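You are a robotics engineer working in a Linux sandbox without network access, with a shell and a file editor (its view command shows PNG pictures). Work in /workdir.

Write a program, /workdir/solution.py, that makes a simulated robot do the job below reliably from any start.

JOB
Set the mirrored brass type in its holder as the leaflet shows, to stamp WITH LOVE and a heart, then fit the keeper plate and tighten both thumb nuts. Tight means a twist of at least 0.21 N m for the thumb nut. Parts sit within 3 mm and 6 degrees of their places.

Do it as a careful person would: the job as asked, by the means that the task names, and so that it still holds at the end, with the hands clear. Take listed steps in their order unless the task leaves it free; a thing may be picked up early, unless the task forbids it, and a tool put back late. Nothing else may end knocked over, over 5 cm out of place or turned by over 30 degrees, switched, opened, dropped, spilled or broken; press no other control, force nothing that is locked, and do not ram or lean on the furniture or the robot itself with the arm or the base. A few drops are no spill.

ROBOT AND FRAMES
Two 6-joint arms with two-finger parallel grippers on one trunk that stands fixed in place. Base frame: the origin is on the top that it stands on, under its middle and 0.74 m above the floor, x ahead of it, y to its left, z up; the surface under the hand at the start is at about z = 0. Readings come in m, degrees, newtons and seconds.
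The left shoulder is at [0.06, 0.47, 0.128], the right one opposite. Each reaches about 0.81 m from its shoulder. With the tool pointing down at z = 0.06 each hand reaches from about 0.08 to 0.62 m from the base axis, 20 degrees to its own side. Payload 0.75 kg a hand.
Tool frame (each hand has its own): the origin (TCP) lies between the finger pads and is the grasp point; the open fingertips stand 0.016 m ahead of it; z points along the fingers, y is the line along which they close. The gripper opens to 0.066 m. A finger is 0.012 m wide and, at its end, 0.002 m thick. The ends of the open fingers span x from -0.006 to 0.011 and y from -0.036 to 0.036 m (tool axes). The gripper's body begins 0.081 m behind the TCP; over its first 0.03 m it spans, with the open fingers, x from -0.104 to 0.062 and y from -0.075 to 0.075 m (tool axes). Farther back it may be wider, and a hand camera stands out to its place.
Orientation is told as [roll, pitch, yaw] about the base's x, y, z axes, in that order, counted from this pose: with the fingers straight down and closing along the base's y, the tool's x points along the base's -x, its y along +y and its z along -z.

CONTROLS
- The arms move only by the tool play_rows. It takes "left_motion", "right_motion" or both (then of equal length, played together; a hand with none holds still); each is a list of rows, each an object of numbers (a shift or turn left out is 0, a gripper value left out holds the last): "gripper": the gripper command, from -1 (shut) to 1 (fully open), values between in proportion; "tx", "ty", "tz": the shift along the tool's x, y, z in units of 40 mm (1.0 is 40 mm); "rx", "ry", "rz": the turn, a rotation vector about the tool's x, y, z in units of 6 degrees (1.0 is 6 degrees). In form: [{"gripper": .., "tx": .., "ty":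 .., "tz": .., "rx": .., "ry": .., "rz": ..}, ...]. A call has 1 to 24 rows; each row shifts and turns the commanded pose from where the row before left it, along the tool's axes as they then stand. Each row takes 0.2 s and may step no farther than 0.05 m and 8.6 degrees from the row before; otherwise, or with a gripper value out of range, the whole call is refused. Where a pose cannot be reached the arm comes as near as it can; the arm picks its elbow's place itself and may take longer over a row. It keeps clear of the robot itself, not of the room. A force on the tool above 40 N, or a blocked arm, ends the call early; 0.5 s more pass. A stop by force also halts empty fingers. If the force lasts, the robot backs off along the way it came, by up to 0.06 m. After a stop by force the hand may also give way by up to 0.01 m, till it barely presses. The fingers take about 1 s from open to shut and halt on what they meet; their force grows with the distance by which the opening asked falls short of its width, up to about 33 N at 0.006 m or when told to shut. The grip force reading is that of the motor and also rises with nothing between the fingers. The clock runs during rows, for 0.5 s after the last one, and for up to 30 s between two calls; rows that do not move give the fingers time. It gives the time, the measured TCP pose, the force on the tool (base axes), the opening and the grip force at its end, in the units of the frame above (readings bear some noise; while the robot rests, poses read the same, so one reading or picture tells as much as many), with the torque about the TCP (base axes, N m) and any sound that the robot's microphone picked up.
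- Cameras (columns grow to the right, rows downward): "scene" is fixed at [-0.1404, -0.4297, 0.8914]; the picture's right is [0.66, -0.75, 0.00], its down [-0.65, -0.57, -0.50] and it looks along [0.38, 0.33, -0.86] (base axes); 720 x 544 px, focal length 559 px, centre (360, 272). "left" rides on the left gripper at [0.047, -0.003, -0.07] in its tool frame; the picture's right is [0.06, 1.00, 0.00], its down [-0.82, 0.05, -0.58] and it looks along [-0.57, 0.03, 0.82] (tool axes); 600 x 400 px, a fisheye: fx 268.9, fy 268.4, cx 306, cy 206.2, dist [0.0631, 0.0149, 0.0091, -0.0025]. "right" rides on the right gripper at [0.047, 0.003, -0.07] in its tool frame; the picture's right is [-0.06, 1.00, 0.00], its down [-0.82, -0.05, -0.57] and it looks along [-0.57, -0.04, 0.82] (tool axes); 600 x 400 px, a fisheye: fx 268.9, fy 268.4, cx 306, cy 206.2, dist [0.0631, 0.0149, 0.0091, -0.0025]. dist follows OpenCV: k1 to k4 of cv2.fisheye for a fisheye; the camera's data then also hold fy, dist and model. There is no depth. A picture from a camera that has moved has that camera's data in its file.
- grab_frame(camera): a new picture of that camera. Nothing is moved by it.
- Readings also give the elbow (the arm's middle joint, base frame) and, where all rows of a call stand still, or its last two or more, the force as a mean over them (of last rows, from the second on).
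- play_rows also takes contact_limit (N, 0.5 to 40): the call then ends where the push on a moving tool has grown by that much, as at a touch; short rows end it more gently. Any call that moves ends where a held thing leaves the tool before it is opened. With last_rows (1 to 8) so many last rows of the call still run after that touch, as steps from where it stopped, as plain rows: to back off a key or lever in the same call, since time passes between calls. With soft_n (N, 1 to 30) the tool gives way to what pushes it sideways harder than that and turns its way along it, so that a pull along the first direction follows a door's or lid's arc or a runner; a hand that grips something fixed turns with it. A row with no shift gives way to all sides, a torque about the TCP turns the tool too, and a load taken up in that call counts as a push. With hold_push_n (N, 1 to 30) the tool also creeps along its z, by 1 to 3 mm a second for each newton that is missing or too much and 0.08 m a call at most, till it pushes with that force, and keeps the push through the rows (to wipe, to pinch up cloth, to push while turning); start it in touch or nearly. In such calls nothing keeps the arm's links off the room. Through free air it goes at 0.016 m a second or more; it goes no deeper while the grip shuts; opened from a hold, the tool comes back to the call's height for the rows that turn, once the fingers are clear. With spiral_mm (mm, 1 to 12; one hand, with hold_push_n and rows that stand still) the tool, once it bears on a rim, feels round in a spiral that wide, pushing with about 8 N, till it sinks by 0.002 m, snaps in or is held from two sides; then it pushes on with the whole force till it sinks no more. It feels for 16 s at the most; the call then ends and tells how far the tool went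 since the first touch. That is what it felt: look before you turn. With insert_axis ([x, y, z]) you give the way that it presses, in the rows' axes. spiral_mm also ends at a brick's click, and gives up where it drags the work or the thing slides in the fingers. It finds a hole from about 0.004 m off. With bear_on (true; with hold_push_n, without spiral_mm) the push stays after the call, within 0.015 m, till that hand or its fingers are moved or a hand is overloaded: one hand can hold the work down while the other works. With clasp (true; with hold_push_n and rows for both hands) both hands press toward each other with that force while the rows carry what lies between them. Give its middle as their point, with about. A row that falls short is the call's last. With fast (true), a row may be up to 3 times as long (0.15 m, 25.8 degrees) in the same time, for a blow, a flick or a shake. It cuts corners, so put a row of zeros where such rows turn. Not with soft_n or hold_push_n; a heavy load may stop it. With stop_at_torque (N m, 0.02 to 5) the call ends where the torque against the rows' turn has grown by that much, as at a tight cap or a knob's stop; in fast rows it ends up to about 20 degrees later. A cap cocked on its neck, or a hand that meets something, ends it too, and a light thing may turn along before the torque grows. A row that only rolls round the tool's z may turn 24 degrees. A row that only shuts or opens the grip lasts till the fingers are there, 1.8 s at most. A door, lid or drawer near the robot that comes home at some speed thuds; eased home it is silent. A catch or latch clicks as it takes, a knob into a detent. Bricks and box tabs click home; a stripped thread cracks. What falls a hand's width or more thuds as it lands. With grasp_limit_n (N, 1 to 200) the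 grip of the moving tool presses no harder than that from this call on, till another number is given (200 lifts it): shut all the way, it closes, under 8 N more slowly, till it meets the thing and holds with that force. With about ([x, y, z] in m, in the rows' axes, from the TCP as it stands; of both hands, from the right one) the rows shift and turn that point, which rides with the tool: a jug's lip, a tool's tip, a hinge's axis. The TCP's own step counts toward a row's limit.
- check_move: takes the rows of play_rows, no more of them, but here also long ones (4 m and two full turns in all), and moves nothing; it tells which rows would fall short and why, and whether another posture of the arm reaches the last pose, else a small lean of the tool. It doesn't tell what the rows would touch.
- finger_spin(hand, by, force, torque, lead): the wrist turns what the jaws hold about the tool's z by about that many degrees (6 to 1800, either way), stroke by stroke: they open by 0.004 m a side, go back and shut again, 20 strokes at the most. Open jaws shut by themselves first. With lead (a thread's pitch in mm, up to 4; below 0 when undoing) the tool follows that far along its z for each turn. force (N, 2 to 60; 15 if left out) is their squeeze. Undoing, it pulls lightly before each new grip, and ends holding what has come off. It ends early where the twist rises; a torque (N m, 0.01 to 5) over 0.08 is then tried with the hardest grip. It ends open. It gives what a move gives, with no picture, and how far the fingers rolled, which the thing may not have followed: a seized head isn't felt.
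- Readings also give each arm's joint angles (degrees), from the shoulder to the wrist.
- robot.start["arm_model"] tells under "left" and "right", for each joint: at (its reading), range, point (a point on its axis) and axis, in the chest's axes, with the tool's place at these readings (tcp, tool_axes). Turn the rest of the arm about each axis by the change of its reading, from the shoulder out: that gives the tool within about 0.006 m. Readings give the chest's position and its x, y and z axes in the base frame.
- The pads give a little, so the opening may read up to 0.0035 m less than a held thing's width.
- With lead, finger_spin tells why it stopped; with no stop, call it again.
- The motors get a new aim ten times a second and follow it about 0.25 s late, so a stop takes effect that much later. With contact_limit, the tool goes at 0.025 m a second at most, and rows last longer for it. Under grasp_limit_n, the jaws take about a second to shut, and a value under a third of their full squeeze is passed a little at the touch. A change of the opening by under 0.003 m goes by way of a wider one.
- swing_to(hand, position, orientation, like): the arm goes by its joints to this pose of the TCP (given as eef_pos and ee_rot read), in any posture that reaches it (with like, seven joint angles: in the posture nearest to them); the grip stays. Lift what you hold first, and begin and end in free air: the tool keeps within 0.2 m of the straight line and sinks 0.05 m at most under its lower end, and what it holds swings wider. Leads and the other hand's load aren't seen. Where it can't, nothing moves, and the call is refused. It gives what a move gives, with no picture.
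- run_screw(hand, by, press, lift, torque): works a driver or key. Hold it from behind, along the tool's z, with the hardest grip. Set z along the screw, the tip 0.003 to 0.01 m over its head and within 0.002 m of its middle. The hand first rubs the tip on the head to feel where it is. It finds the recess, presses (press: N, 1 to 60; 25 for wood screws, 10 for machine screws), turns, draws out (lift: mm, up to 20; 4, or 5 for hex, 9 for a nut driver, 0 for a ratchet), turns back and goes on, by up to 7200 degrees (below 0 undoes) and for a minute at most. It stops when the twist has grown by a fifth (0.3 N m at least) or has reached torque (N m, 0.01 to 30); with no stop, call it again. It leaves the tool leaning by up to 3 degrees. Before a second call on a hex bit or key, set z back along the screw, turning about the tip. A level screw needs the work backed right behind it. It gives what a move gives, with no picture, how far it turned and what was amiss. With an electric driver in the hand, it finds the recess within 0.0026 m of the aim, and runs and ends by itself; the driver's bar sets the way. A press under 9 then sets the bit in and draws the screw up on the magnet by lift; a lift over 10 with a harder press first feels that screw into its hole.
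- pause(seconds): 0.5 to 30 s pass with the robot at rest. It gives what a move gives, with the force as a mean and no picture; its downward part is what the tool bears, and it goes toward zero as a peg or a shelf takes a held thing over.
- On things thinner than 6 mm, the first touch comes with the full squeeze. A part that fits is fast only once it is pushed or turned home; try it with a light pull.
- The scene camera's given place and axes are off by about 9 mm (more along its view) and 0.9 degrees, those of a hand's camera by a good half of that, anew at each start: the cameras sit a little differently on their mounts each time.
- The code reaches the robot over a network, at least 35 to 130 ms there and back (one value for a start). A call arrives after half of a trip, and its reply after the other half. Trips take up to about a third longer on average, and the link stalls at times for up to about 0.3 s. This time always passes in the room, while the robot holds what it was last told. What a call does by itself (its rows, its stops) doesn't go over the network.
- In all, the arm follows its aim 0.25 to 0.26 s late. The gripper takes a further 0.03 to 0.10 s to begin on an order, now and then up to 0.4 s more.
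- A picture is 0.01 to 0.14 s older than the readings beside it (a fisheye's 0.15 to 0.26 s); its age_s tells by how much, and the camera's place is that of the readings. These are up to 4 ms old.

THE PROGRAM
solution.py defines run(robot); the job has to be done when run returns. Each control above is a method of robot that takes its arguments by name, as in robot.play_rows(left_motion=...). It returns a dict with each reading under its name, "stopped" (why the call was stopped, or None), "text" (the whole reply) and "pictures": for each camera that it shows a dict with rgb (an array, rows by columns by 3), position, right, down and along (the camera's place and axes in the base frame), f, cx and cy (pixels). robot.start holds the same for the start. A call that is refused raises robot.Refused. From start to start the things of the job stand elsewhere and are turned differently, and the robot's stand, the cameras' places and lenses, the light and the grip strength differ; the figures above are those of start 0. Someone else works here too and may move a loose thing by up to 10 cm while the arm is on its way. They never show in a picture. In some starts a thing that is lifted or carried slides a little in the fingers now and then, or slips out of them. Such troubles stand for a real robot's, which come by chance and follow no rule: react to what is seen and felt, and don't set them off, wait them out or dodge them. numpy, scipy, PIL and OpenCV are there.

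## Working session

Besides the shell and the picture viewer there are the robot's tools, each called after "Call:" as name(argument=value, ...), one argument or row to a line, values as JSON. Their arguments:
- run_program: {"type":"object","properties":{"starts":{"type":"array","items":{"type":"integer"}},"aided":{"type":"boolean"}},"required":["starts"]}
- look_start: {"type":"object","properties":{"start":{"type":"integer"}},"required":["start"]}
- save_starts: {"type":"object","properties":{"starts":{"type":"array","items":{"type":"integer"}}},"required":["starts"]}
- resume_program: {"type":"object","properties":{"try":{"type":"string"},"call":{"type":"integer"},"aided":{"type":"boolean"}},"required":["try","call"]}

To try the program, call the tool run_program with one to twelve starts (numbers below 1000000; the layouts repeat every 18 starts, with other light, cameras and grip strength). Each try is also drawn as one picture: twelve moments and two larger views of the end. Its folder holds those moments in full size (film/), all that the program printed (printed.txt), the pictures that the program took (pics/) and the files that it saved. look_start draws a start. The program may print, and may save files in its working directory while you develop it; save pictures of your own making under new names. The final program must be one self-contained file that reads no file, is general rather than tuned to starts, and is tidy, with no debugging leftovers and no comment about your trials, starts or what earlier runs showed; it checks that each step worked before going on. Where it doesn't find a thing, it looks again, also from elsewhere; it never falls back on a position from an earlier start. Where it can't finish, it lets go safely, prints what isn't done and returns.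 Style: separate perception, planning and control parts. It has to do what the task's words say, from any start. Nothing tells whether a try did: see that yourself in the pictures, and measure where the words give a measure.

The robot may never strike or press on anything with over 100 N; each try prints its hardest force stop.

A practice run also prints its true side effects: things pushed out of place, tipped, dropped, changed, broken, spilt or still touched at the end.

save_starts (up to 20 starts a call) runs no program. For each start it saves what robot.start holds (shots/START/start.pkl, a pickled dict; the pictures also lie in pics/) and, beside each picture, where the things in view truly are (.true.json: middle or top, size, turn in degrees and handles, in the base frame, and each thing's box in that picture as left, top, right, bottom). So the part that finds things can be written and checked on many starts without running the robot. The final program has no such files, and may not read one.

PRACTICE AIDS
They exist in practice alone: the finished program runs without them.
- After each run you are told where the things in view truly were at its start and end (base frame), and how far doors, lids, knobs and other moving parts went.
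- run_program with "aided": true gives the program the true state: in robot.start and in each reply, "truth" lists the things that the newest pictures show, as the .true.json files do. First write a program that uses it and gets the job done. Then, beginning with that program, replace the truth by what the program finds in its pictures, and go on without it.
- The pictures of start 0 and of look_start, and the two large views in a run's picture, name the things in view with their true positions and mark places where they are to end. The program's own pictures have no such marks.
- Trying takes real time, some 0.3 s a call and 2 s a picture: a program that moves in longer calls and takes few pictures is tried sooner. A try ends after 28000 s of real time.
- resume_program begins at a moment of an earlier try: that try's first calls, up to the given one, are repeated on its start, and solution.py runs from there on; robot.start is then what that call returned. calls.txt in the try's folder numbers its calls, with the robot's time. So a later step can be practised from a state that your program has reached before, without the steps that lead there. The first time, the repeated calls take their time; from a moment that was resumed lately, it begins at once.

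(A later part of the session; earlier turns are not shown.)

```bash
cd /workdir; cat src/n_skills.py
```

```text
# ======================================================================================
# Control: handling things
# ======================================================================================

# Places (for the left hand), yaw, pitch and roll from which each hand looks over the table.
SURVEY = [((0.30, 0.32, 0.20), 0, 10, 0), ((0.35, 0.26, 0.16), 0, 0, 0), ((0.33, 0.08, 0.16), 0, 0, 0),
          ((0.21, 0.07, 0.15), 0, 10, 0), ((0.17, 0.24, 0.20), 0, 15, 0), ((0.26, 0.27, 0.16), 90, 0, 0),
          ((0.23, 0.04, 0.11), 90, 0, 0), ((0.26, 0.16, 0.14), -45, 0, 25), ((0.24, 0.10, 0.11), -90, 0, 0),
          ((0.24, 0.17, 0.15), -170, 0, 0), ((0.20, 0.27, 0.17), -90, 0, 0)]
PARKED = (0.24, 0.40, 0.20), 0, 0, 0
GIVE = 1 * MM  # by about this much the opening reads less than the width of what is held


class Missing(Setback):
    """A thing is not where it was thought to be."""

    def __init__(self, thing, message):
        super().__init__(f"the {thing.name or 'block'} {message}")
        self.thing = thing


def station(hand, place, yaw, pitch, roll):
    """A tool pose that is given for the left hand, mirrored for the right one."""
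    return tool_pose(np.array(place) * [1, hand.side, 1], hand.side * yaw * DEG, pitch * DEG,
                     hand.side * roll * DEG)


def survey(rig, lift):
    """Pictures of the whole table; the hands start high or parked, and end parked."""
    def go(hand, view):
        goal = hand.eye.joints(raised(station(hand, *view), lift))
        hand.follow(sweep(hand.eye, [hand.joints, goal], hand.skin), opening=FULL_OPENING, rest=1)

    pictures = []
    go(rig.hands[1], PARKED)
    for hand in rig.hands:
        for view in SURVEY:
            go(hand, view)
            pictures.append(hand.look())
        go(hand, PARKED)
    return pictures


def around(point, reach):
    return [(value - reach, value + reach) for value in point[:2]]


class Handler:
    """Takes things, carries them and puts them down, and keeps the world up to date."""

    def __init__(self, rig, world):
        self.rig, self.hands, self.world = rig, rig.hands, world
        self.origin = None  # the pose from which the last thing was taken

    def park(self, hand):
        target = station(hand, *PARKED)
        if length(hand.tool[:3, 3] - target[:3, 3]) > 30 * MM:
            self.go(hand, target)

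    def go(self, hand, target):
        thing = hand.held and hand.held.thing
        hand.rise()
        route = plan_route(Room(self.world, [thing]), hand, target, hand.skin,
                           0.6 if thing is self.world.keeper else 1.0)
        hand.follow(route, opening=None if thing else FULL_OPENING, rest=1)

    def hover(self, hand, tool):
        """Brings a hand over a tool pose and takes a picture there."""
        for other in self.hands:
            if other is not hand:
                self.park(other)
        target = lifted(tool, hand.skin)
        self.go(hand, target)
        if length(hand.tool[:3, 3] - target[:3, 3]) > 6 * MM:
            hand.move(target, rest=1)
        if length(hand.tool[:3, 3] - target[:3, 3]) > 6 * MM:
            hand.failed.append(tool)
            raise Setback(f"the {hand.name} arm fell short")
        return hand.look()

    def look_at(self, point, count, distance, aim=0.25):
        views = plan_views(Room(self.world), self.hands, point, count, distance, aim)
        return [self.hover(hand, tool) for hand, tool in sorted(views, key=lambda view: view[0].side)]

    def approach(self, move):
        """Measures a thing from over it; gives the Move that fits what was seen, or None."""
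        thing = move.grip.thing
        tool = thing.pose @ move.grip.tool
        picture = self.hover(move.hand, tool)
        confirmed, thing.confirmed = thing.confirmed, False
        if not self.world.examine(thing, picture) and not confirmed:
            move.hand.failed.append(tool)
            raise Missing(thing, "is not where it was")
        self.world.examine_around(thing, picture)
        return Planner(self.world, self.hands, thing, []).renew(move, tool)

    def grasp(self, move):
        """Comes down on a thing from over it and shuts the fingers on it."""
        hand, grip, thing = move.hand, move.grip, move.grip.thing
        tool = thing.pose @ grip.tool
        hand.failed.append(tool)
        hand.move(lifted(tool, hand.skin), opening=move.opening, rest=1)
        if move.opening < grip.width + 12 * MM:
            top = apply(thing.pose, thing.shape.corners())[..., 2].max()
            over = raised(tool, top + 8 * MM - apply(tool, FINGER)[:, 2].min())
            hand.move(over)
            if abs(step_between(over, hand.tool)[1]) > 0.7 * MM:
                hand.move(over)
        hand.move(tool, touch=True)
        log('pick', thing.name, hand.name, f'ease {move.ease:.2f} open {move.opening*1e3:.0f} lean {tilt_of(-tool[:3,2])/DEG:.0f} err', step_between(tool, hand.tool)/([MM]*3+[DEG]*3))
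        if hand.tool[2, 3] > tool[2, 3] + 2 * MM:
            hand.move(tool, touch=True)
        if hand.tool[2, 3] > tool[2, 3] + 5.5 * MM:
            raise Setback(f"the {hand.name} hand does not get down to the {thing.name or 'block'}")
        reached = inverse(thing.pose) @ hand.tool
        hand.grip(0)
        log('  width', f'{(hand.opening-grip.width)*1e3:.1f}', hand.read('gripper_force'))
        if abs(hand.opening + GIVE - grip.width) > (1.4 if thing.shape in (LETTER, BLANK) else 3) * MM:
            hand.grip(move.opening)
            raise Missing(thing, "is not between the fingers")
        x, _, z = step_between(grip.tool, reached)[:3]
        hand.held = Grip(thing, grip.tool @ shift(x, 0, z), grip.width, grip.square, 0)
        hand.failed.pop()

    def pick(self, move):
        self.grasp(move)
        self.origin = move.grip.thing.pose
        self.world.forget(move.grip.thing)
        move.hand.rise()
        self.check_hold(move.hand)

    def check_hold(self, hand):
        thing = hand.held.thing
        thing.pose = hand.carried
        if hand.opening < hand.held.width - GIVE - 5 * MM:
            hand.held = None
            raise Missing(thing, "has slipped out")

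    def measure_held(self, hand, picture):
        """Measures how the held thing sits in the fingers; false if it is not seen there."""
        self.check_hold(hand)
        thing = hand.held.thing
        seen = examine_held(thing, picture)
        log('  held', seen, step_between(hand.held.tool, inverse(thing.pose) @ hand.tool)/([MM]*3+[DEG]*3))
        hand.held.tool = inverse(thing.pose) @ hand.tool
        return seen

    def bring(self, hand, where):
        """Carries the held thing over a pose and measures it there."""
        picture = self.hover(hand, where @ hand.held.tool)
        self.measure_held(hand, picture)
        return picture

    def let_go(self, hand, where):
        """Opens the fingers on a thing that has come to rest at a pose, and goes up."""
        grip = hand.held
        hand.grip(grip.width + RELEASE)
        hand.held, grip.thing.pose, grip.thing.views = None, where, []
        hand.rise()

    def put_down(self, hand, where):
        thing = hand.held.thing
        self.bring(hand, where)
        hand.carry(raised(where, 20 * MM), raised(where, 4 * MM))
        hand.carry(raised(where, -1 * MM), step=3 * MM, touch=True)
        if hand.carried[2, 3] > where[2, 3] + 1.5 * MM:
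            hand.carry(raised(where, -2 * MM), step=3 * MM, touch=True)
        log('put', thing.name, where[:3, 3]/MM, step_between(where, hand.carried)/([MM]*3+[DEG]*3))
        if hand.carried[2, 3] > where[2, 3] + 7 * MM:
            hand.failed.append(where @ hand.held.tool)
            raise Setback(f"something is in the way of the {thing.name or 'block'}")
        if thing is not self.world.keeper:
            self.world.loose.append(thing)
        self.let_go(hand, where)


def slanted(seat, side, edge, height, angle):
    """The keeper tipped about one long edge of its window, which is so many millimetres aside and up."""
    return (shift(side * edge * MM, 0, RAIL_TOP + height * MM) @ pose(rot_y(side * angle * DEG))
            @ shift(-side * WINDOW_HALF, 0, -RAIL_TOP) @ seat)


class Fitter(Handler):
    """Fits things to the holder. Seats are poses in its frame; offsets from them are in millimetres."""

    # The keeper dips one edge of its window beside the row, lines the blocks up with it and levels out.
    COMB = (12.5, 32, 28), (12.5, 20, 28), (7, 19.5, 28), (7, 19.3, 14), (7.3, 19, 0)
    SPARE = np.array([0, 0.6])  # a block is set a little to the left, as the next one may push it back
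    NUT_SPOTS = [(radius * math.cos(turn * 144 * DEG), radius * math.sin(turn * 144 * DEG))
                 for radius, turns in ((0, 3), (1.2, 5), (0, 1), (2.3, 5)) for turn in range(turns)]
    NUT_OPENING = 38 * MM
    FLAT = 45 * DEG  # from one of the nut's eight flats to the next
    TIGHT = 0.29  # N m; this leaves the 0.21 N m wanted after the wrist's friction and the noise of the reading

    def __init__(self, rig, world):
        super().__init__(rig, world)
        self.row_checks = 0  # how often a check of the row is still to be tried
        self.nut_misses = 0  # how often a nut has missed the stud since one went on

    def offset(self, hand, seat):
        return ((inverse(self.world.holder.pose) @ hand.carried)[:3, 3] - seat[:3, 3]) / MM

    def steer(self, hand, seat, *offsets, **options):
        """Carries the held thing through offsets from its seat; gives the offset that it reaches."""
        hand.carry(*(self.world.holder.pose @ shift(*np.array(offset) * MM) @ seat for offset in offsets), **options)
        log('   steer', np.array(offsets[-1]), self.offset(hand, seat), step_between(self.world.holder.pose @ seat, hand.carried)[3:] / DEG, hand.read('contact_force')[2])
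        return self.offset(hand, seat)

    def line_up(self, hand, seat, offset, within):
        for slack in 1, 1, 1, 1.4, 2, 2.4:
            if (np.abs(self.steer(hand, seat, offset, step=6 * MM) - offset) < slack * np.array(within)).all():
                return
        hand.failed.append(self.world.holder.pose @ seat @ hand.held.tool)
        raise Setback(f"the {hand.name} arm does not get the {hand.held.thing.name} into line")

    def thread_on(self, hand, seat, spots, above, below):
        """Lowers the held thing at one spot after another till it goes down; gives that spot or None."""
        for spot in spots:
            if self.steer(hand, seat, (*spot, above), (*spot, below), step=3 * MM, touch=True)[2] < below + 3:
                return spot
        return None

    def find_holder(self):
        if not self.world.anchor_holder(self.look_at(self.world.holder.middle, 3, 0.17)):
            raise Missing(self.world.holder, "is not where it was")

    def present_block(self, hand, seat):
        """Carries the held block over a seat, and measures both it and the holder."""
        for again in False, True:
            if again:
                self.find_holder()
            picture = self.bring(hand, self.world.holder.pose @ seat)
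            if self.world.examine_holder(picture, [hand.held.thing], wary=not again):
                return picture
        raise Missing(self.world.holder, "is not where it was")

    def misread(self, hand, picture):
        """Reads the letter of the held block once more; true if it clearly is not as was thought."""
        block = hand.held.thing
        seen = copy.copy(block)
        lead = self.world.name_block(seen, [picture])
        facing = seen.pose[:3, 0] @ block.pose[:3, 0]
        log('  in hand', seen.name, round(lead, 2), round(facing, 2))
        if lead < 0.5 or seen.name == block.name and (facing > 0.7 or block.name in SYMMETRIC):
            return False
        change = inverse(block.pose) @ seen.pose
        block.name, block.pose, self.origin = seen.name, seen.pose, self.origin @ change
        hand.held.tool = inverse(change) @ hand.held.tool
        return True

    def shift_home(self, hand, seat, lift):
        """Shifts a block that is held in the slot to its seat, lifted by so much, and lets it go."""
        aim = self.SPARE
        for within in 0.5, 0.6, 0.8, 1.0, 1.3:
            reached = self.steer(hand, seat, (*aim, lift), (*aim, -1), step=2 * MM, touch=True)[:2]
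            if (np.abs(reached - self.SPARE) < (2 * within, within)).all():
                break
            aim = aim - 0.4 * (reached - self.SPARE)
        self.let_go(hand, self.world.holder.pose @ shift(*reached * MM, 0) @ seat)

    def set_block(self, hand, seat):
        world, block = self.world, hand.held.thing
        picture = self.present_block(hand, shift(0, 3 * MM, 0) @ seat)
        if self.misread(hand, picture):
            raise Setback("the block in the hand is another, or turned another way, than it seemed")
        world.examine_row(picture, world.row[-1:])
        taken = world.seat(world.row[-1])[1, 3] + BLOCK_HALF if world.row else -SLOT_HALF
        least, most = (np.array([taken + BLOCK_HALF, SLOT_HALF - BLOCK_HALF]) - seat[1, 3]) / MM
        aside = min(least + 3, most - 1.5)
        self.row_checks = 2
        self.line_up(hand, seat, (0, least + 4, 40), (1.8, 1.6, 3))
        if self.steer(hand, seat, (0, least + 4, 22), (0, aside, 12), step=8 * MM)[2] > 18:
            raise Setback(f"something is in the way of the {block.name}")
        spots = [(x, aside + y) for x, y in ((0, 0), (0, 0), (1, 0), (-1, 0), (0, -1), (2, -1), (-2, -1), (0, -2))]
        if self.thread_on(hand, seat, spots, 11.5, 2.3) is None:
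            raise Setback(f"the {block.name} does not go into the slot")
        world.row.append(block)
        self.shift_home(hand, seat, 3.5)
        picture = hand.look()
        world.examine_holder(picture)
        unseen = world.examine_row(picture, world.row)
        log('  row', [b.name for b in unseen], *[f"{b.name}:{(world.seat(b)[:2,3]-slot_pose(i)[:2,3])*1e3}{(heading(world.seat(b)[:3,0])/DEG+90)%180-90:.0f}" for i, b in enumerate(world.row)])
        if len(world.row) < len(ROW) and not set(unseen) & set(world.row[-2:]) and abs(world.miss(block)) < 3 * MM:
            self.row_checks = 0

    def stands(self, block):
        """Looks from close by whether a block of the row stands where it is thought to."""
        pictures = self.look_at(block.middle, 2, 0.14)
        if block.shape is BLANK:
            return self.world.refit(block, pictures, (4, 2.5), 4 * MM)
        return any(not self.world.examine_row(picture, [block]) for picture in pictures)

    def measure_row(self):
        """Gives how far the letters miss their places. Blocks that are far off or have fallen count as loose."""
        world = self.world
        pictures = self.look_at(apply(world.holder.pose, (SLOT_FLOOR + GLYPH_TOP) * UP), 2, 0.14, 0.45)
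        if not world.anchor_holder(pictures):
            self.find_holder()
        misses = world.row_misses(pictures)
        for block in world.row[::-1]:
            if world.fitted or (block in misses or self.stands(block)) and abs(world.miss(block)) < 6 * MM:
                break
            log('  POPPED', block.name)
            misses.pop(block, None)
            world.loose.append(world.row.pop())
        if len(world.row) < len(ROW):
            world.take_stock(pictures, around(world.holder.middle, 0.09))
            log('  strays', [(t.name, np.round(apply(inverse(world.holder.pose), t.middle) * 1e3).astype(int).tolist(), round(tilt_of(t.pose[:3, 2]) / DEG)) for t in world.strays])
        return misses

    def even_row(self):
        """Checks the row; blocks that have been pushed along the slot are shifted back."""
        world = self.world
        for _ in range(3):
            misses = self.measure_row()
            worst = max(misses.values(), key=abs, default=0)
            if abs(worst) < 2.1 * MM or len(world.row) < len(ROW) and world.strays:
                return
            # The block that stands first in the way back takes the others along.
            block = (max if worst > 0 else min)((b for b in misses if misses[b] * np.sign(worst) > 1.3 * MM),
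                                                key=world.row.index)
            moves = Planner(world, self.hands, block, []).moves(block.pose, True)
            if not moves:
                break
            hand = moves[0].hand
            picture = self.hover(hand, block.pose @ moves[0].grip.tool)
            world.examine_holder(picture)
            world.examine_row(picture, [block])
            try:
                self.grasp(moves[0])
            except Missing:
                continue
            turn = pose(rot_z(0 if world.seat(block)[0, 0] > 0 else 180 * DEG))
            self.shift_home(hand, slot_pose(world.row.index(block)) @ turn, 0.5)
        print("The row could not be made even.")

    def find_keeper(self):
        if not self.world.examine_keeper(self.look_at(self.world.keeper.middle, 2, 0.17)):
            raise Missing(self.world.keeper, "is not where it was")

    def fit_keeper(self, hand, seat):
        world, self.row_checks = self.world, 2
        along = (world.seat(world.row[0])[1, 3] + world.seat(world.row[-1])[1, 3]) / 2 / MM
        room = Room(world, [world.keeper])
        side = max((1, -1), key=lambda side: room.ease(
            hand.eye, world.holder.pose @ slanted(seat, side, *self.COMB[1]) @ hand.held.tool))
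        for attempt, nudge in enumerate((0, 0, 1.2, -1.2, 0, 2.2, -2.2)):
            before = hand.held.tool
            pictures = [self.bring(hand, world.holder.pose @ shift(55 * MM, 0, 0) @ seat)]
            if abs(hand.held.tool[1, 2]) > math.sin(8 * DEG):
                break
            pictures.append(self.hover(hand, world.holder.pose @ raised(seat, 42 * MM) @ hand.held.tool))
            unseen = world.examine_row(pictures[0], world.examine_row(pictures[1], world.row))
            log('  row', [b.name for b in unseen], *[f"{b.name}:{(world.seat(b)[:2,3]-slot_pose(i)[:2,3])*1e3}" for i, b in enumerate(world.row)])
            if len(unseen) > 7:
                raise Missing(world.holder, "is not where it was")
            # An end of the keeper that was held up by the row has to go farther out.
            tipped = rotation_vector(seat @ before @ inverse(seat @ hand.held.tool))[0]
            log('  keeper', attempt, side, along, tipped / DEG)
            along += 1.3 * np.sign(tipped) if attempt and abs(tipped) > 1.2 * DEG else 0
            stages = [shift(0, (along + nudge) * MM, 0) @ slanted(seat, side, *stage) for stage in self.COMB]
            hand.carry(world.holder.pose @ raised(stages[0], 8 * MM))
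            self.line_up(hand, stages[0], (0, 0, 0), (1.5, 1.2, 2))
            hand.carry(*(world.holder.pose @ stage for stage in stages[1:]), step=3 * MM, touch=True)
            log('  combed', self.offset(hand, seat), hand.read('contact_force')[2])
            spots = [(x, y + (along + nudge) / 2) for x, y in ((0, 0), (1, 0), (-1, 0), (0, 1.2), (0, -1.2))]
            spot = self.thread_on(hand, seat, spots, 19, 11) if self.offset(hand, seat)[2] < 21.3 else None
            # The fingertips meet the rails before the keeper does.
            if spot and any(self.steer(hand, seat, (*spot, 1), step=3 * MM, touch=True)[2] < height for height in (4, 7)):
                world.fitted.append(world.keeper)
                self.let_go(hand, world.holder.pose @ seat)
                return
        raise Setback("the keeper does not go over the row and the studs")

    def present_nut(self, hand, seat):
        """Holds the nut beside a stud, so that the camera sees both, and measures them."""
        world = self.world
        for again in False, True:
            if again:
                self.find_holder()
            picture = self.hover(hand, world.holder.pose @ seat @ hand.held.tool @ shift(-18 * MM, 0, 0))
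            if not self.measure_held(hand, picture) or tilt_of(-hand.held.tool[:3, 2]) > 20 * DEG:
                raise Setback("the nut sits askew in the fingers")
            if world.examine_stud(picture.without([hand.held.thing]), seat):
                return
        raise Setback("the stud is not to be seen")

    def start_nut(self, hand, seat):
        """Puts the held nut on a stud. It is measured at each try, as a miss may tip it in the fingers."""
        world, nut = self.world, hand.held.thing
        for _ in range(10):
            spot = self.NUT_SPOTS[self.nut_misses % len(self.NUT_SPOTS)]
            self.present_nut(hand, seat)
            self.line_up(hand, seat, (*spot, 4), (0.7, 0.7, 2))
            down = self.steer(hand, seat, (*spot, -5.5), step=3 * MM, touch=True)[2] < -2.5
            if down and self.measure_held(hand, hand.look()):
                miss = step_between(world.holder.pose @ seat, nut.pose)
                log('  sits', (inverse(world.holder.pose) @ nut.pose)[:3, 3] / MM - seat[:3, 3] / MM, miss[3:] / DEG, step_between(world.holder.pose @ seat @ hand.held.tool, nut.pose @ hand.held.tool)[:2] / MM, self.nut_misses)
                if length(miss[:2]) < 3.5 * MM and miss[2] < -2.5 * MM and length(miss[3:5]) < 8 * DEG:
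                    world.fitted.append(nut)
                    world.travel[nut], self.nut_misses = THREAD_LENGTH, 0
                    return self.let_go(hand, world.holder.pose @ seat)
            self.nut_misses += 1
        raise Setback("the nut does not go onto the stud")

    def inspect_nut(self, nut):
        """Looks from several sides at how a nut lies."""
        pictures = self.look_at(nut.middle, 3, 0.13)
        found, merit = search_nut(pictures, nut.middle, self.world.ground)
        log('  inspect', round(merit, 2), found and found.middle / MM, found and round(tilt_of(found.pose[:3, 2]) / DEG))
        if merit < 0.6:
            raise Missing(nut, "is not where it was")
        nut.pose, nut.sure = found.pose, True
        self.world.add_nut(nut)

    def find_nut(self, hand, nut, wrist):
        """Measures a nut from over its stud; false if it is not seen to sit square."""
        for again in False, True:
            if again:
                self.find_holder()
            if self.world.examine_nut(self.hover(hand, over_nut(hand.eye, self.world.on_stud(nut), wrist)), nut):
                return True
        return False

    def pinch_nut(self, hand, nut, aside=0.0):
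        """Shuts the fingers on a nut on its stud, with the wrist as it stands."""
        tool = over_nut(hand.eye, nut.pose, hand.joints[5]) @ shift(-aside, 0, 0)
        for _ in range(2):
            if length(hand.tool[:3, 3] - tool[:3, 3]) > 1.5 * MM:
                hand.move(tool, opening=self.NUT_OPENING, touch=True)
        hand.grip(0)
        log('  pinch', step_between(tool, hand.tool)[:3] / MM, round(hand.opening / MM, 1))
        width = hand.opening
        if abs(width - 25.5 * MM) > 3.5 * MM:
            hand.grip(self.NUT_OPENING)
            raise Missing(nut, "is not on its stud") if width < 10 * MM else Setback("the fingers miss the nut")

    def stroke(self, hand, nut, wrist):
        """Turns a nut till the wrist has an angle, slowly where it may come home; true if it gets firm."""
        self.pinch_nut(hand, nut)
        start = hand.joints[5]
        if wrist < start:
            firm = hand.roll(wrist - start, 12 * DEG)
        elif self.world.travel[nut] > THREAD * ((wrist - start) / (360 * DEG) + 0.7):
            firm = hand.roll(wrist - start, 20 * DEG, torque=0.2)
        else:
            firm = hand.roll(wrist - start, 4 * DEG, torque=0.1)
        self.world.run_down(nut, hand.joints[5] - start)
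        log('  stroke', firm, round((hand.joints[5] - start) / DEG), round(hand.twist, 2), round(hand.opening / MM, 1), round(self.world.travel[nut] / MM, 1))
        hand.grip(self.NUT_OPENING)
        return firm

    def wind_back(self, hand, wrist):
        """Rolls the open hand back to about this angle, so that it again faces two of the nut's flats."""
        flats = math.floor((hand.joints[5] - wrist) / self.FLAT + 0.2)
        if flats > 0:
            hand.roll(-flats * self.FLAT)

    def back_off(self, hand, nut, first, last):
        """Turns a nut backward till it leaves the thread, so that it can settle square on it."""
        turns = (THREAD_LENGTH - self.world.travel[nut]) / THREAD
        for _ in range(1 + math.ceil(turns * 360 * DEG / (last - first))):
            hand.roll(last - hand.joints[5])
            self.stroke(hand, nut, first)

    def pull_tight(self, hand, nut):
        """Turns a nut bit by bit with the middle of the pads; true once it has twice withstood enough."""
        self.pinch_nut(hand, nut, PAD[0, 3])
        twists = []
        while len(twists) < 20 and sum(twist > self.TIGHT for twist in twists) < 2 and hand.opening > 23 * MM:
            hand.roll(2.5 * DEG, rest=2)
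            twists.append(hand.twist)
        log('  pulled', np.array(twists), hand.opening / MM)
        hand.grip(self.NUT_OPENING)
        return sum(twist > self.TIGHT for twist in twists) >= 2

    def tighten(self, nut):
        """Runs a nut down stroke by stroke and pulls it tight."""
        world = self.world
        hand, first, last = plan_strokes(Room(world, world.fitted), self.hands, world.on_stud(nut))
        log('  strokes', hand.name, round(first / DEG), round(last / DEG))
        if not self.find_nut(hand, nut, first) and world.travel[nut] > THREAD_LENGTH / 2:
            self.inspect_nut(nut)
            if nut not in world.fitted:
                raise Setback("the nut does not sit on its stud")
            self.find_nut(hand, nut, first)
            self.back_off(hand, nut, first, last)
            self.find_nut(hand, nut, first)
        turns = max(world.travel[nut], 0) / THREAD + 2
        for _ in range(math.ceil(turns * 360 * DEG / (last - first))):
            self.wind_back(hand, first)
            if self.stroke(hand, nut, last):
                self.wind_back(hand, first)
                self.find_nut(hand, nut, hand.joints[5])
                if self.pull_tight(hand, nut):
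                    break
        else:
            self.inspect_nut(nut)
            raise Setback("the nut does not get tight")
        if world.travel[nut] > THREAD_LENGTH / 2:
            self.back_off(hand, nut, first, last)
            raise Setback("the nut jams above the keeper")
        world.tight.append(nut)
```

```bash
cd /workdir; cat src/e_things.py
```

```text
# ======================================================================================
# Perception: blocks, nuts and the leaflet
# ======================================================================================

ON_TABLE = stiffness([6 * MM] * 2, 0.1 * MM, [0.1 * DEG] * 2, 10 * DEG)
LOOSELY = stiffness([5 * MM] * 2, 1.5 * MM, [6 * DEG] * 3)


class Thing:
    """A movable thing. A block's name is None till its letter has been read."""

    def __init__(self, shape, where, name=None):
        self.shape, self.pose, self.name = shape, where, name
        self.views = []  # pictures that show it where it now is
        self.sure = False  # whether it has been told from close by
        self.confirmed = False  # whether a search has just found it where a single look had missed it

    @property
    def middle(self):
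        return apply(self.pose, (0, 0, self.shape.height / 2))

    @property
    def standing(self):
        return tilt_of(self.pose[:3, 2]) < (7 if self.shape is NUT else 20) * DEG


def trust_about(where, trust, frame=None):
    """Carries an information matrix from a frame (by default the world's axes) to a thing."""
    change = adjoint(pose(where[:3, :3]) if frame is None else inverse(frame) @ where)
    return change.T @ trust @ change


def rest_poses(shape):
    """Poses in which a block rests with its middle over the origin.

    It may stand, stand on its head, lie flat or lie on its edge.
    """
    lean = math.atan2(FOOT_HALF - SHANK_HALF, shape.height - FOOT_TOP)
    poses = []
    for turn in np.eye(3), rot_x(180 * DEG), rot_z(90 * DEG) @ rot_x(90 * DEG), rot_y(90 * DEG + lean):
        middle, corners = turn[:, 2] * shape.height / 2, shape.corners() @ turn.T
        poses.append(pose(turn, (-middle[0], -middle[1], -corners[..., 2].min())))
    return poses


def brass_vote(colours):
    """From -1 to 1; glare tells nothing."""
    vote = np.clip((yellowness(colours) - 0.36) / 0.14, -1, 1)
    return np.where(colours[..., 1] > 248, np.maximum(vote, 0), vote)


class Patch:
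    """A square cut from a picture round a point, with cells of a fixed size at that point."""

    CELL = 1.2 * MM

    def __init__(self, picture, centre, half):
        self.picture, self.size = picture, 2 * round(half / self.CELL) + 1
        self.scale = picture.lens.focal[0] * self.CELL / length(centre - picture.camera[:3, 3])
        self.corner = picture.project(centre) - self.scale * (self.size // 2)
        self.indices = np.stack(np.meshgrid(*[np.arange(self.size)] * 2), -1)

    def cells(self, points):
        return (self.picture.project(points) - self.corner) / self.scale

    def draw(self, guesses, grow):
        """The silhouette of each guess (shape, pose): 1 on brass and 2 on a black top."""
        canvases = np.zeros((len(guesses), self.size, self.size), np.uint8)
        boxes = {shape: shape.corners(grow) for shape in (LETTER, BLANK)}
        corners = self.cells(np.array([apply(where, boxes[shape]) for shape, where in guesses]))
        corners = np.round(corners * 16).astype(np.int32)
        for canvas, (foot, shank), (shape, where) in zip(canvases, corners, guesses):
            for group in foot, shank:
                cv2.fillConvexPoly(canvas, cv2.convexHull(group), 1, shift=4)
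            if shape.black_top and (self.picture.camera[:3, 3] - where[:3, 3]) @ where[:3, 2] > shape.height:
                cv2.fillConvexPoly(canvas, shank[[1, 3, 7, 5]], 2, shift=4)
        return canvases

    def votes(self, others):
        """Votes for brass and for a letter's face; where other blocks are, nothing is told."""
        pixels = self.corner + self.scale * self.indices
        colours = self.picture.sample(pixels)
        yellow, light = yellowness(colours), colours.mean(-1)
        dark = np.minimum((0.5 - light / self.picture.light) / 0.12, (0.65 - yellow) / 0.15)
        dark = np.minimum(dark, -green_vote(colours))
        pale = np.minimum((0.2 - np.abs(yellow - 0.35)) / 0.06, 0.6)
        shown = self.picture.shows(pixels)
        if others:
            shown &= ~self.draw([(other.shape, other.pose) for other in others], 0.3 * MM).any(0)
        return [np.float32(vote * shown) for vote in (brass_vote(colours), np.clip(np.maximum(dark, pale), -1, 1))]


def cover_scores(picture, guesses, offsets, others):
    """How well each guess (shape, pose), shifted by each offset, covers a block in the picture.

    The score is the area in square millimetres that agrees, less the area that does not and
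    less the brass just outside the silhouette. A black top counts only along with brass.
    """
    centre = np.mean([apply(where, (0, 0, shape.height / 2)) for shape, where in guesses], 0)
    inner, outer = Patch(picture, centre, 26 * MM), Patch(picture, centre, 48 * MM)
    brass, face = outer.votes(others)
    places = inner.indices.reshape(-1, 2) + (outer.cells(centre + offsets) - inner.size // 2)[:, None]
    brass, face = (cv2.remap(v, places.astype(np.float32), None, cv2.INTER_LINEAR) for v in (brass, face))
    drawn = inner.draw(guesses, -0.5 * MM)
    ring = np.array([cv2.dilate(d, np.ones((5, 5), np.uint8)) for d in drawn]) * (drawn == 0) > 0
    body, top, beyond = (mask.reshape(len(guesses), -1).astype(np.float32) @ votes.T for mask, votes in
                         ((drawn == 1, brass), (drawn == 2, face), (ring, np.maximum(brass, 0))))
    return (body + np.minimum(top, 3 * np.maximum(body, 0)) - 1.5 * beyond) * (Patch.CELL / MM) ** 2


def best_views(pictures, point, count):
    """The nearest pictures that show the surroundings of a point, from as many sides as may be."""
    around = point + np.vstack([np.eye(3), -np.eye(3)]) * 12 * MM
    views = [p for p in pictures if p.shows(p.project(around)).sum() >= 5]
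    chosen = []
    while views and len(chosen) < count:
        def merit(picture):
            ray = picture.camera[:3, 3] - point
            alike = max((unit(ray) @ unit(c.camera[:3, 3] - point) for c in chosen), default=0)
            return length(ray) * (1 + max(alike, 0) ** 8)
        chosen.append(min(views, key=merit))
        views.remove(chosen[-1])
    return chosen


def mark_rim(picture, points, normals, where, reach, cue):
    """Seeks a flat rim that is given by points and their outward normals."""
    pixels = picture.project(apply(where, points))
    along = picture.project(apply(where, points + 1e-4 * cross(UP, normals))) - pixels
    keep = picture.shows(pixels) & ((picture.camera[:3, 3] - where[:3, 3]) @ where[:3, 2] > 0)
    return Marks(picture, points[keep], pixels[keep], unit(along[keep])[:, ::-1] * [-1, 1], reach, cue)


def mark_glyph(picture, name, where, reach):
    return mark_rim(picture, GLYPHS[name].points, GLYPHS[name].normals, where, reach,
                    lambda colours: -0.1 * brightness(colours))


def fit_glyph(pictures, block):
    """Moves a standing block onto its letter alone; gives the share of the rim that fits."""
    block.pose, share = fit_edges(lambda where, reach: [mark_glyph(p, block.name, where, reach) for p in pictures],
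                                  block.pose, (2.5, 2), trust_about(block.pose, ON_TABLE))
    return share


def fit_block(pictures, block, reaches, trust):
    """Moves a block onto its edges and its letter; gives the share of the edges that fit."""
    def mark(where, reach):
        marks = []
        for picture in pictures:
            points, pixels, normals, outer = block.shape.outline(picture, where, True)
            facing = unit(picture.camera[:3, 3] - block.middle) @ where[:3, 2]
            if block.name in GLYPHS and reach <= 3 and facing > 0.6:
                outer &= points[:, 2] < block.shape.height - 0.1 * MM
                marks.append(mark_glyph(picture, block.name, where, reach))
            marks.append(Marks(picture, points[outer], pixels[outer], normals[outer], reach, block.shape.cue))
        return marks

    block.pose, share = fit_edges(mark, block.pose, reaches, trust)
    return share


def read_letter(pictures, where, quarters=(0, 1, 2, 3), names=GLYPHS):
    """Likeness of a block's face to each letter, and the block's pose if it were that letter."""
    steps = np.arange(-20, 21) * Glyph.CELL
    face = np.stack(np.broadcast_arrays(steps[:, None], steps[None], GLYPH_TOP), -1)
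    best = {name: (-1.0, where) for name in names}
    for quarter, nudge in itertools.product(quarters, (-7, 0, 7)):
        turned = where @ pose(rot_z((90 * quarter + nudge) * DEG))
        scores, total = dict.fromkeys(names, 0), 0
        for picture in pictures:
            ray = apply(inverse(turned), picture.camera[:3, 3]) - face[20, 20]
            # Only the part of the letter's plane behind which the black plate is seen counts.
            middle = 16 + np.clip(ray[:2] / ray[2], -1, 1) * (GLYPH_TOP - LETTER.height) / Glyph.CELL
            (top, left), (bottom, right) = np.clip(np.round([middle - (15, 14), middle + (16, 15)]), 0, 33).astype(int)
            light = picture.sample(picture.project(apply(turned, face[top:bottom + 8, left:right + 8]))).mean(-1)
            weight = (unit(ray)[2] / length(ray)) ** 3
            total += weight
            for name in names:
                scores[name] += weight * cv2.matchTemplate(light, GLYPHS[name].image[top:bottom, left:right],
                                                           cv2.TM_CCOEFF_NORMED)
        for name in names:
            if scores[name].max() / total > best[name][0]:
                offset = (np.array(np.unravel_index(scores[name].argmax(), (9, 9))) - 4) * Glyph.CELL
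                best[name] = float(scores[name].max() / total), turned @ shift(*offset, 0)
    return best


def alike(first, second):
    """Whether two poses of a block are nearly the same, but for half a turn about its length."""
    step = inverse(first) @ second
    return length(step[:3, 3]) < 8 * MM and step[2, 2] > 0.9 and abs(step[0, 0]) > 0.9


def search_block(pictures, seed, ground, others):
    """The block that best explains the brass round a seed, and the mean area that it explains."""
    views = best_views(pictures, seed, 5)
    if not views:
        return None, 0.0
    others = [other for other in others if length(other.middle - seed) < 90 * MM]
    places = ground_grid((-12 * MM, 13 * MM), (-12 * MM, 13 * MM), 0, 2 * MM).reshape(-1, 3) + seed
    places[:, 2] = ground(places)
    origin = places[len(places) // 2]
    guesses = [(shape, pose(rot_z(yaw * DEG), origin) @ rest)
               for shape in (LETTER, BLANK) for kind, rest in enumerate(rest_poses(shape))
               for yaw in range(0, 360 if kind > 1 else 180, 15)]
    scores = sum(cover_scores(view, guesses, places - origin, others) for view in views)
    best, found, shares = scores.max(1), [], []
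    for index in np.argsort(-best):
        shape, where = guesses[index]
        if len(found) == 5 or found and best[index] < 0.7 * best.max():
            break
        where = shift(*places[scores[index].argmax()] - origin) @ where
        if not any(b.shape is shape and alike(b.pose, where) for b in found):
            found.append(Thing(shape, where))
            shares.append(fit_block(views, found[-1], (5, 2.5), trust_about(where, ON_TABLE)))
    fitted = [(block.shape, block.pose) for block in found]
    areas = np.mean([cover_scores(view, fitted, np.zeros((1, 3)), others) for view in views], 0)[:, 0]
    choice = np.argmax(areas * (np.array(shares) + 0.5) * [1 - 0.15 * (b.pose[2, 2] < -0.9) for b in found])
    found[choice].views = views
    return found[choice], float(areas[choice])


def find_blocks(pictures, area, ground, known):
    """Finds the blocks in an area (ranges of x and y) that are not among the known ones."""
    grid = ground_grid(*area, 0, 4 * MM)
    grid[..., 2] = ground(grid) + 9 * MM
    votes, count = 0, 0
    for picture in pictures:
        pixels = picture.project(grid)
        shown = picture.shows(pixels)
        votes = votes + (brass_vote(picture.sample(pixels)) > 0) * shown
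        count = count + shown
    votes = cv2.blur((votes / (count + 0.2)).astype(np.float32), (2, 2))
    seeds = list(grid[votes > 0.5][np.argsort(-votes[votes > 0.5])])
    blocks = []
    while seeds:
        seed = seeds.pop(0)
        if any(box_distance(apply(inverse(b.pose), seed), b.shape.boxes).min() < 6 * MM for b in known + blocks):
            continue
        block, size = search_block(pictures, seed, ground, known + blocks)
        if size > 60:
            blocks.append(block)
        seeds = [s for s in seeds if length(s - seed) > 10 * MM]
    return blocks


def round_edges(picture, where, points, facing):
    """Points on the rims and the flanks (facing 0) of a round thing, with their pixels and their normals."""
    tangents = np.where(facing[:, None] == 0, UP, unit(cross(UP, points)))
    pixels = picture.project(apply(where, points))
    along = unit(picture.project(apply(where, points + 1e-4 * tangents)) - pixels)
    return points, pixels, along[:, ::-1] * [-1, 1]


def nut_edges(picture, where):
    eye = apply(inverse(where), picture.camera[:3, 3])
    grazing = math.acos(min(NUT_RADIUS / length(eye[:2]), 1))
    flanks = [(heading(eye) + side * grazing, NUT_RADIUS, z * MM, 0) for side in (1, -1) for z in (5, 7, 9, 11)]
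    angle, radius, height, facing = np.vstack([NUT_RIMS, flanks]).T
    spokes = np.column_stack([np.cos(angle), np.sin(angle), 0 * angle])
    points = radius[:, None] * spokes + height[:, None] * UP
    sights = unit(eye - points)
    passing = points + sights * (np.maximum(COLLAR_TOP - height, 0) / (np.abs(sights[:, 2]) + 1e-9))[:, None]
    on_side = ((sights * spokes).sum(1) > 0.1) & (radius > NUT_BORE) & (length(passing[:, :2]) > 0.99 * NUT_RADIUS)
    on_face = facing * sights[:, 2] > 0.1
    points -= 0.5 * MM * spokes * (on_side & on_face)[:, None]  # the inner edge of a chamfer shows best
    seen = np.where(facing == 0, np.abs(sights[:, 2]) < 0.85, on_side | on_face)
    return round_edges(picture, where, points[seen], facing[seen])


def stud_edges(picture, where):
    angle, radius, height, facing = STUD_RIMS.T
    angle = angle + heading(apply(inverse(where), picture.camera[:3, 3]))
    return round_edges(picture, where, np.column_stack([radius * np.cos(angle), radius * np.sin(angle), height]), facing)


def edge_scores(picture, edges, where, offsets):
    """How much a picture speaks for a round thing at a pose, shifted by each offset."""
    _, pixels, normals = edges(picture, where)
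    pixels = pixels + (picture.project(where[:3, 3] + offsets) - picture.project(where[:3, 3]))[:, None]
    wanted = np.column_stack([normals[:, 0] ** 2 - normals[:, 1] ** 2, 2 * normals[:, 0] * normals[:, 1]])
    found = cv2.remap(picture.grain, pixels.astype(np.float32), None, cv2.INTER_LINEAR)
    return (((found * wanted).sum(-1) - 0.2) * picture.shows(pixels)).sum(1) / 50


def fit_nut(pictures, guesses, offsets, trust, frame=None):
    """Fits the likeliest of some poses, shifted by any offset; gives the best fit and its merit, about 1 if good."""
    def mark(where, reach):
        edges = [(picture, nut_edges(picture, where)) for picture in pictures]
        return [Marks(picture, *(part[picture.shows(parts[1])] for part in parts), reach, None)
                for picture, parts in edges]

    def scores(where, offsets):
        return np.mean([edge_scores(picture, nut_edges, where, offsets) for picture in pictures], 0)

    rough, fits = np.array([scores(where, offsets) for where in guesses]), []
    for index in np.argsort(-rough.max(1))[:6]:
        where = shift(*offsets[rough[index].argmax()]) @ guesses[index]
        where, share = fit_edges(mark, where, (3.5, 2), trust_about(where, trust, frame))
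        fits.append((scores(where, np.zeros((1, 3)))[0], share, where))
    score, share, where = max(fits, key=lambda fit: fit[0] + 0.15 * fit[1])
    return where, score + share


def find_stud(picture, where):
    """The tip of the stud that stands near a pose, or None."""
    offsets = square(7 * MM, 0.2 * MM)
    scores = edge_scores(picture, stud_edges, where, offsets)
    log('  stud', round(float(scores.max()), 2), offsets[scores.argmax()] @ where[:3, :3] / MM)
    return where[:3, 3] + offsets[scores.argmax()] if scores.max() > 0.15 else None


def square(half, cell):
    """Level offsets that fill a square."""
    return ground_grid(*[(-half, half + cell / 2)] * 2, 0, cell).reshape(-1, 3).astype(float)


def nut_rest(tilt, yaw):
    """The pose of a nut that leans so far toward a heading, on the ground with its middle over the origin."""
    turn = rot_z(yaw) @ rot_y(tilt)
    lowest = min(z * math.cos(tilt) - radius * math.sin(tilt) for radius, z in
                 ((COLLAR_RADIUS, 0), (13 * MM, COLLAR_TOP), (13 * MM, NUT.height)))
    return pose(turn, (*-turn[:2, 2] * NUT.height / 2, -lowest))


def flipped(where):
    """The pose of a nut that has been turned over in its place."""
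    return where @ pose(rot_x(180 * DEG), NUT.height * UP)


def search_nut(pictures, seed, ground):
    """The nut round a seed, however it lies, and the merit of its fit."""
    def fit(rests, centre, offsets, trust):
        places = centre + offsets
        places[:, 2] = ground(places)
        origin = places[len(places) // 2]
        return fit_nut(views, [shift(*origin) @ rest for rest in rests], places - origin, trust)

    views = best_views(pictures, seed, 4)
    if len(views) < 2:
        return None, 0.0
    where, _ = fit([nut_rest(tilt, yaw) for tilt in np.arange(0, 181, 18) * DEG
                    for yaw in np.linspace(0, 360 * DEG, 1 + round(17 * math.sin(tilt)), endpoint=False)],
                   seed, square(14 * MM, 2 * MM), LOOSELY)
    where, merit = fit_nut(views, [where, flipped(where)], np.arange(-3, 4)[:, None] * MM * where[:3, 2], LOOSELY)
    # On level ground it stands, lies on its rim or lies upside down.
    nut, tilt = Thing(NUT, where, "nut"), tilt_of(where[:3, 2])
    level = round(tilt / (90 * DEG)) * 90 * DEG
    if abs(tilt - level) < 8 * DEG:
        where, settled = fit([nut_rest(level, heading(where[:3, 2]))], nut.middle, square(2 * MM, 1 * MM), ON_TABLE)
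        nut.pose = where if settled > merit - 0.2 else nut.pose
    return nut, merit


def steel_vote(colours):
    """Positive on what is grey, but lighter than the keeper."""
    return np.minimum(grey_vote(colours), np.clip((colours.mean(-1) - 65) / 15, -1, 1))


def find_nuts(pictures, area, ground, taken):
    """The nuts in an area, the clearest first; taken(points) rules places out."""
    grid = ground_grid(*area, 0, 3 * MM)
    grid[..., 2] = np.maximum(ground(grid) + NUT.height, 15 * MM)
    radii = length(ground_grid((-21 * MM, 22 * MM), (-21 * MM, 22 * MM), 0, 3 * MM))
    disc, ring = radii < 11.5 * MM, (16 * MM < radii) & (radii < 22 * MM)
    scores = cv2.filter2D(vote_map(pictures, grid, steel_vote), -1, (disc / disc.sum() - ring / ring.sum()) / 2)
    scores[taken(grid - 6 * MM * UP)] = 0
    found = []
    for _ in range(6):
        best = np.unravel_index(scores.argmax(), scores.shape)
        if scores[best] < 0.25 or sum(merit > 1.7 for merit, _ in found) == 2:
            break
        nut, merit = search_nut(pictures, grid[best].astype(float), ground)
        log('   seed', grid[best] / MM, round(float(scores[best]), 2), round(merit, 2), nut and nut.middle / MM, nut and round(tilt_of(nut.pose[:3, 2]) / DEG))
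        if nut and scores[best] + merit > 1.2 and not taken(nut.middle[None])[0]:
            found.append((scores[best] + merit, nut))
            scores[length((grid - nut.middle)[..., :2]) < 24 * MM] = 0
        scores[length((grid - grid[best])[..., :2]) < 20 * MM] = 0
    return [nut for _, nut in sorted(found, key=lambda pair: -pair[0])]


def find_leaflet(pictures, board):
    """The pose of the leaflet, which stands behind the board, or None."""
    x, y, _ = board[:3, 3]
    grid = ground_grid((x + 0.05, x + 0.36), (y - 0.42, y + 0.42), 0, 5 * MM)
    _, foot = match_footprint(vote_map(pictures, grid, grey_vote), grid, [box(12, 210, 0, 1, x=12)],
                              np.arange(-15, 16, 2.5) * DEG, (0.1, 0.24), 12 * MM)
    views = [p for p in pictures if p.camera[0, 2] > -0.75 and p.camera[0, 3] > x - 0.2]
    where = foot @ LEAFLET_LEAN
    trust = trust_about(where, stiffness([15 * MM] * 2, 0.5 * MM, 0.2 * DEG, [3 * DEG] * 2))
    where, share = fit_shape(views, LEAFLET, where, (20, 10, 5, 3), trust)
    return where if share > 0.3 else None
```

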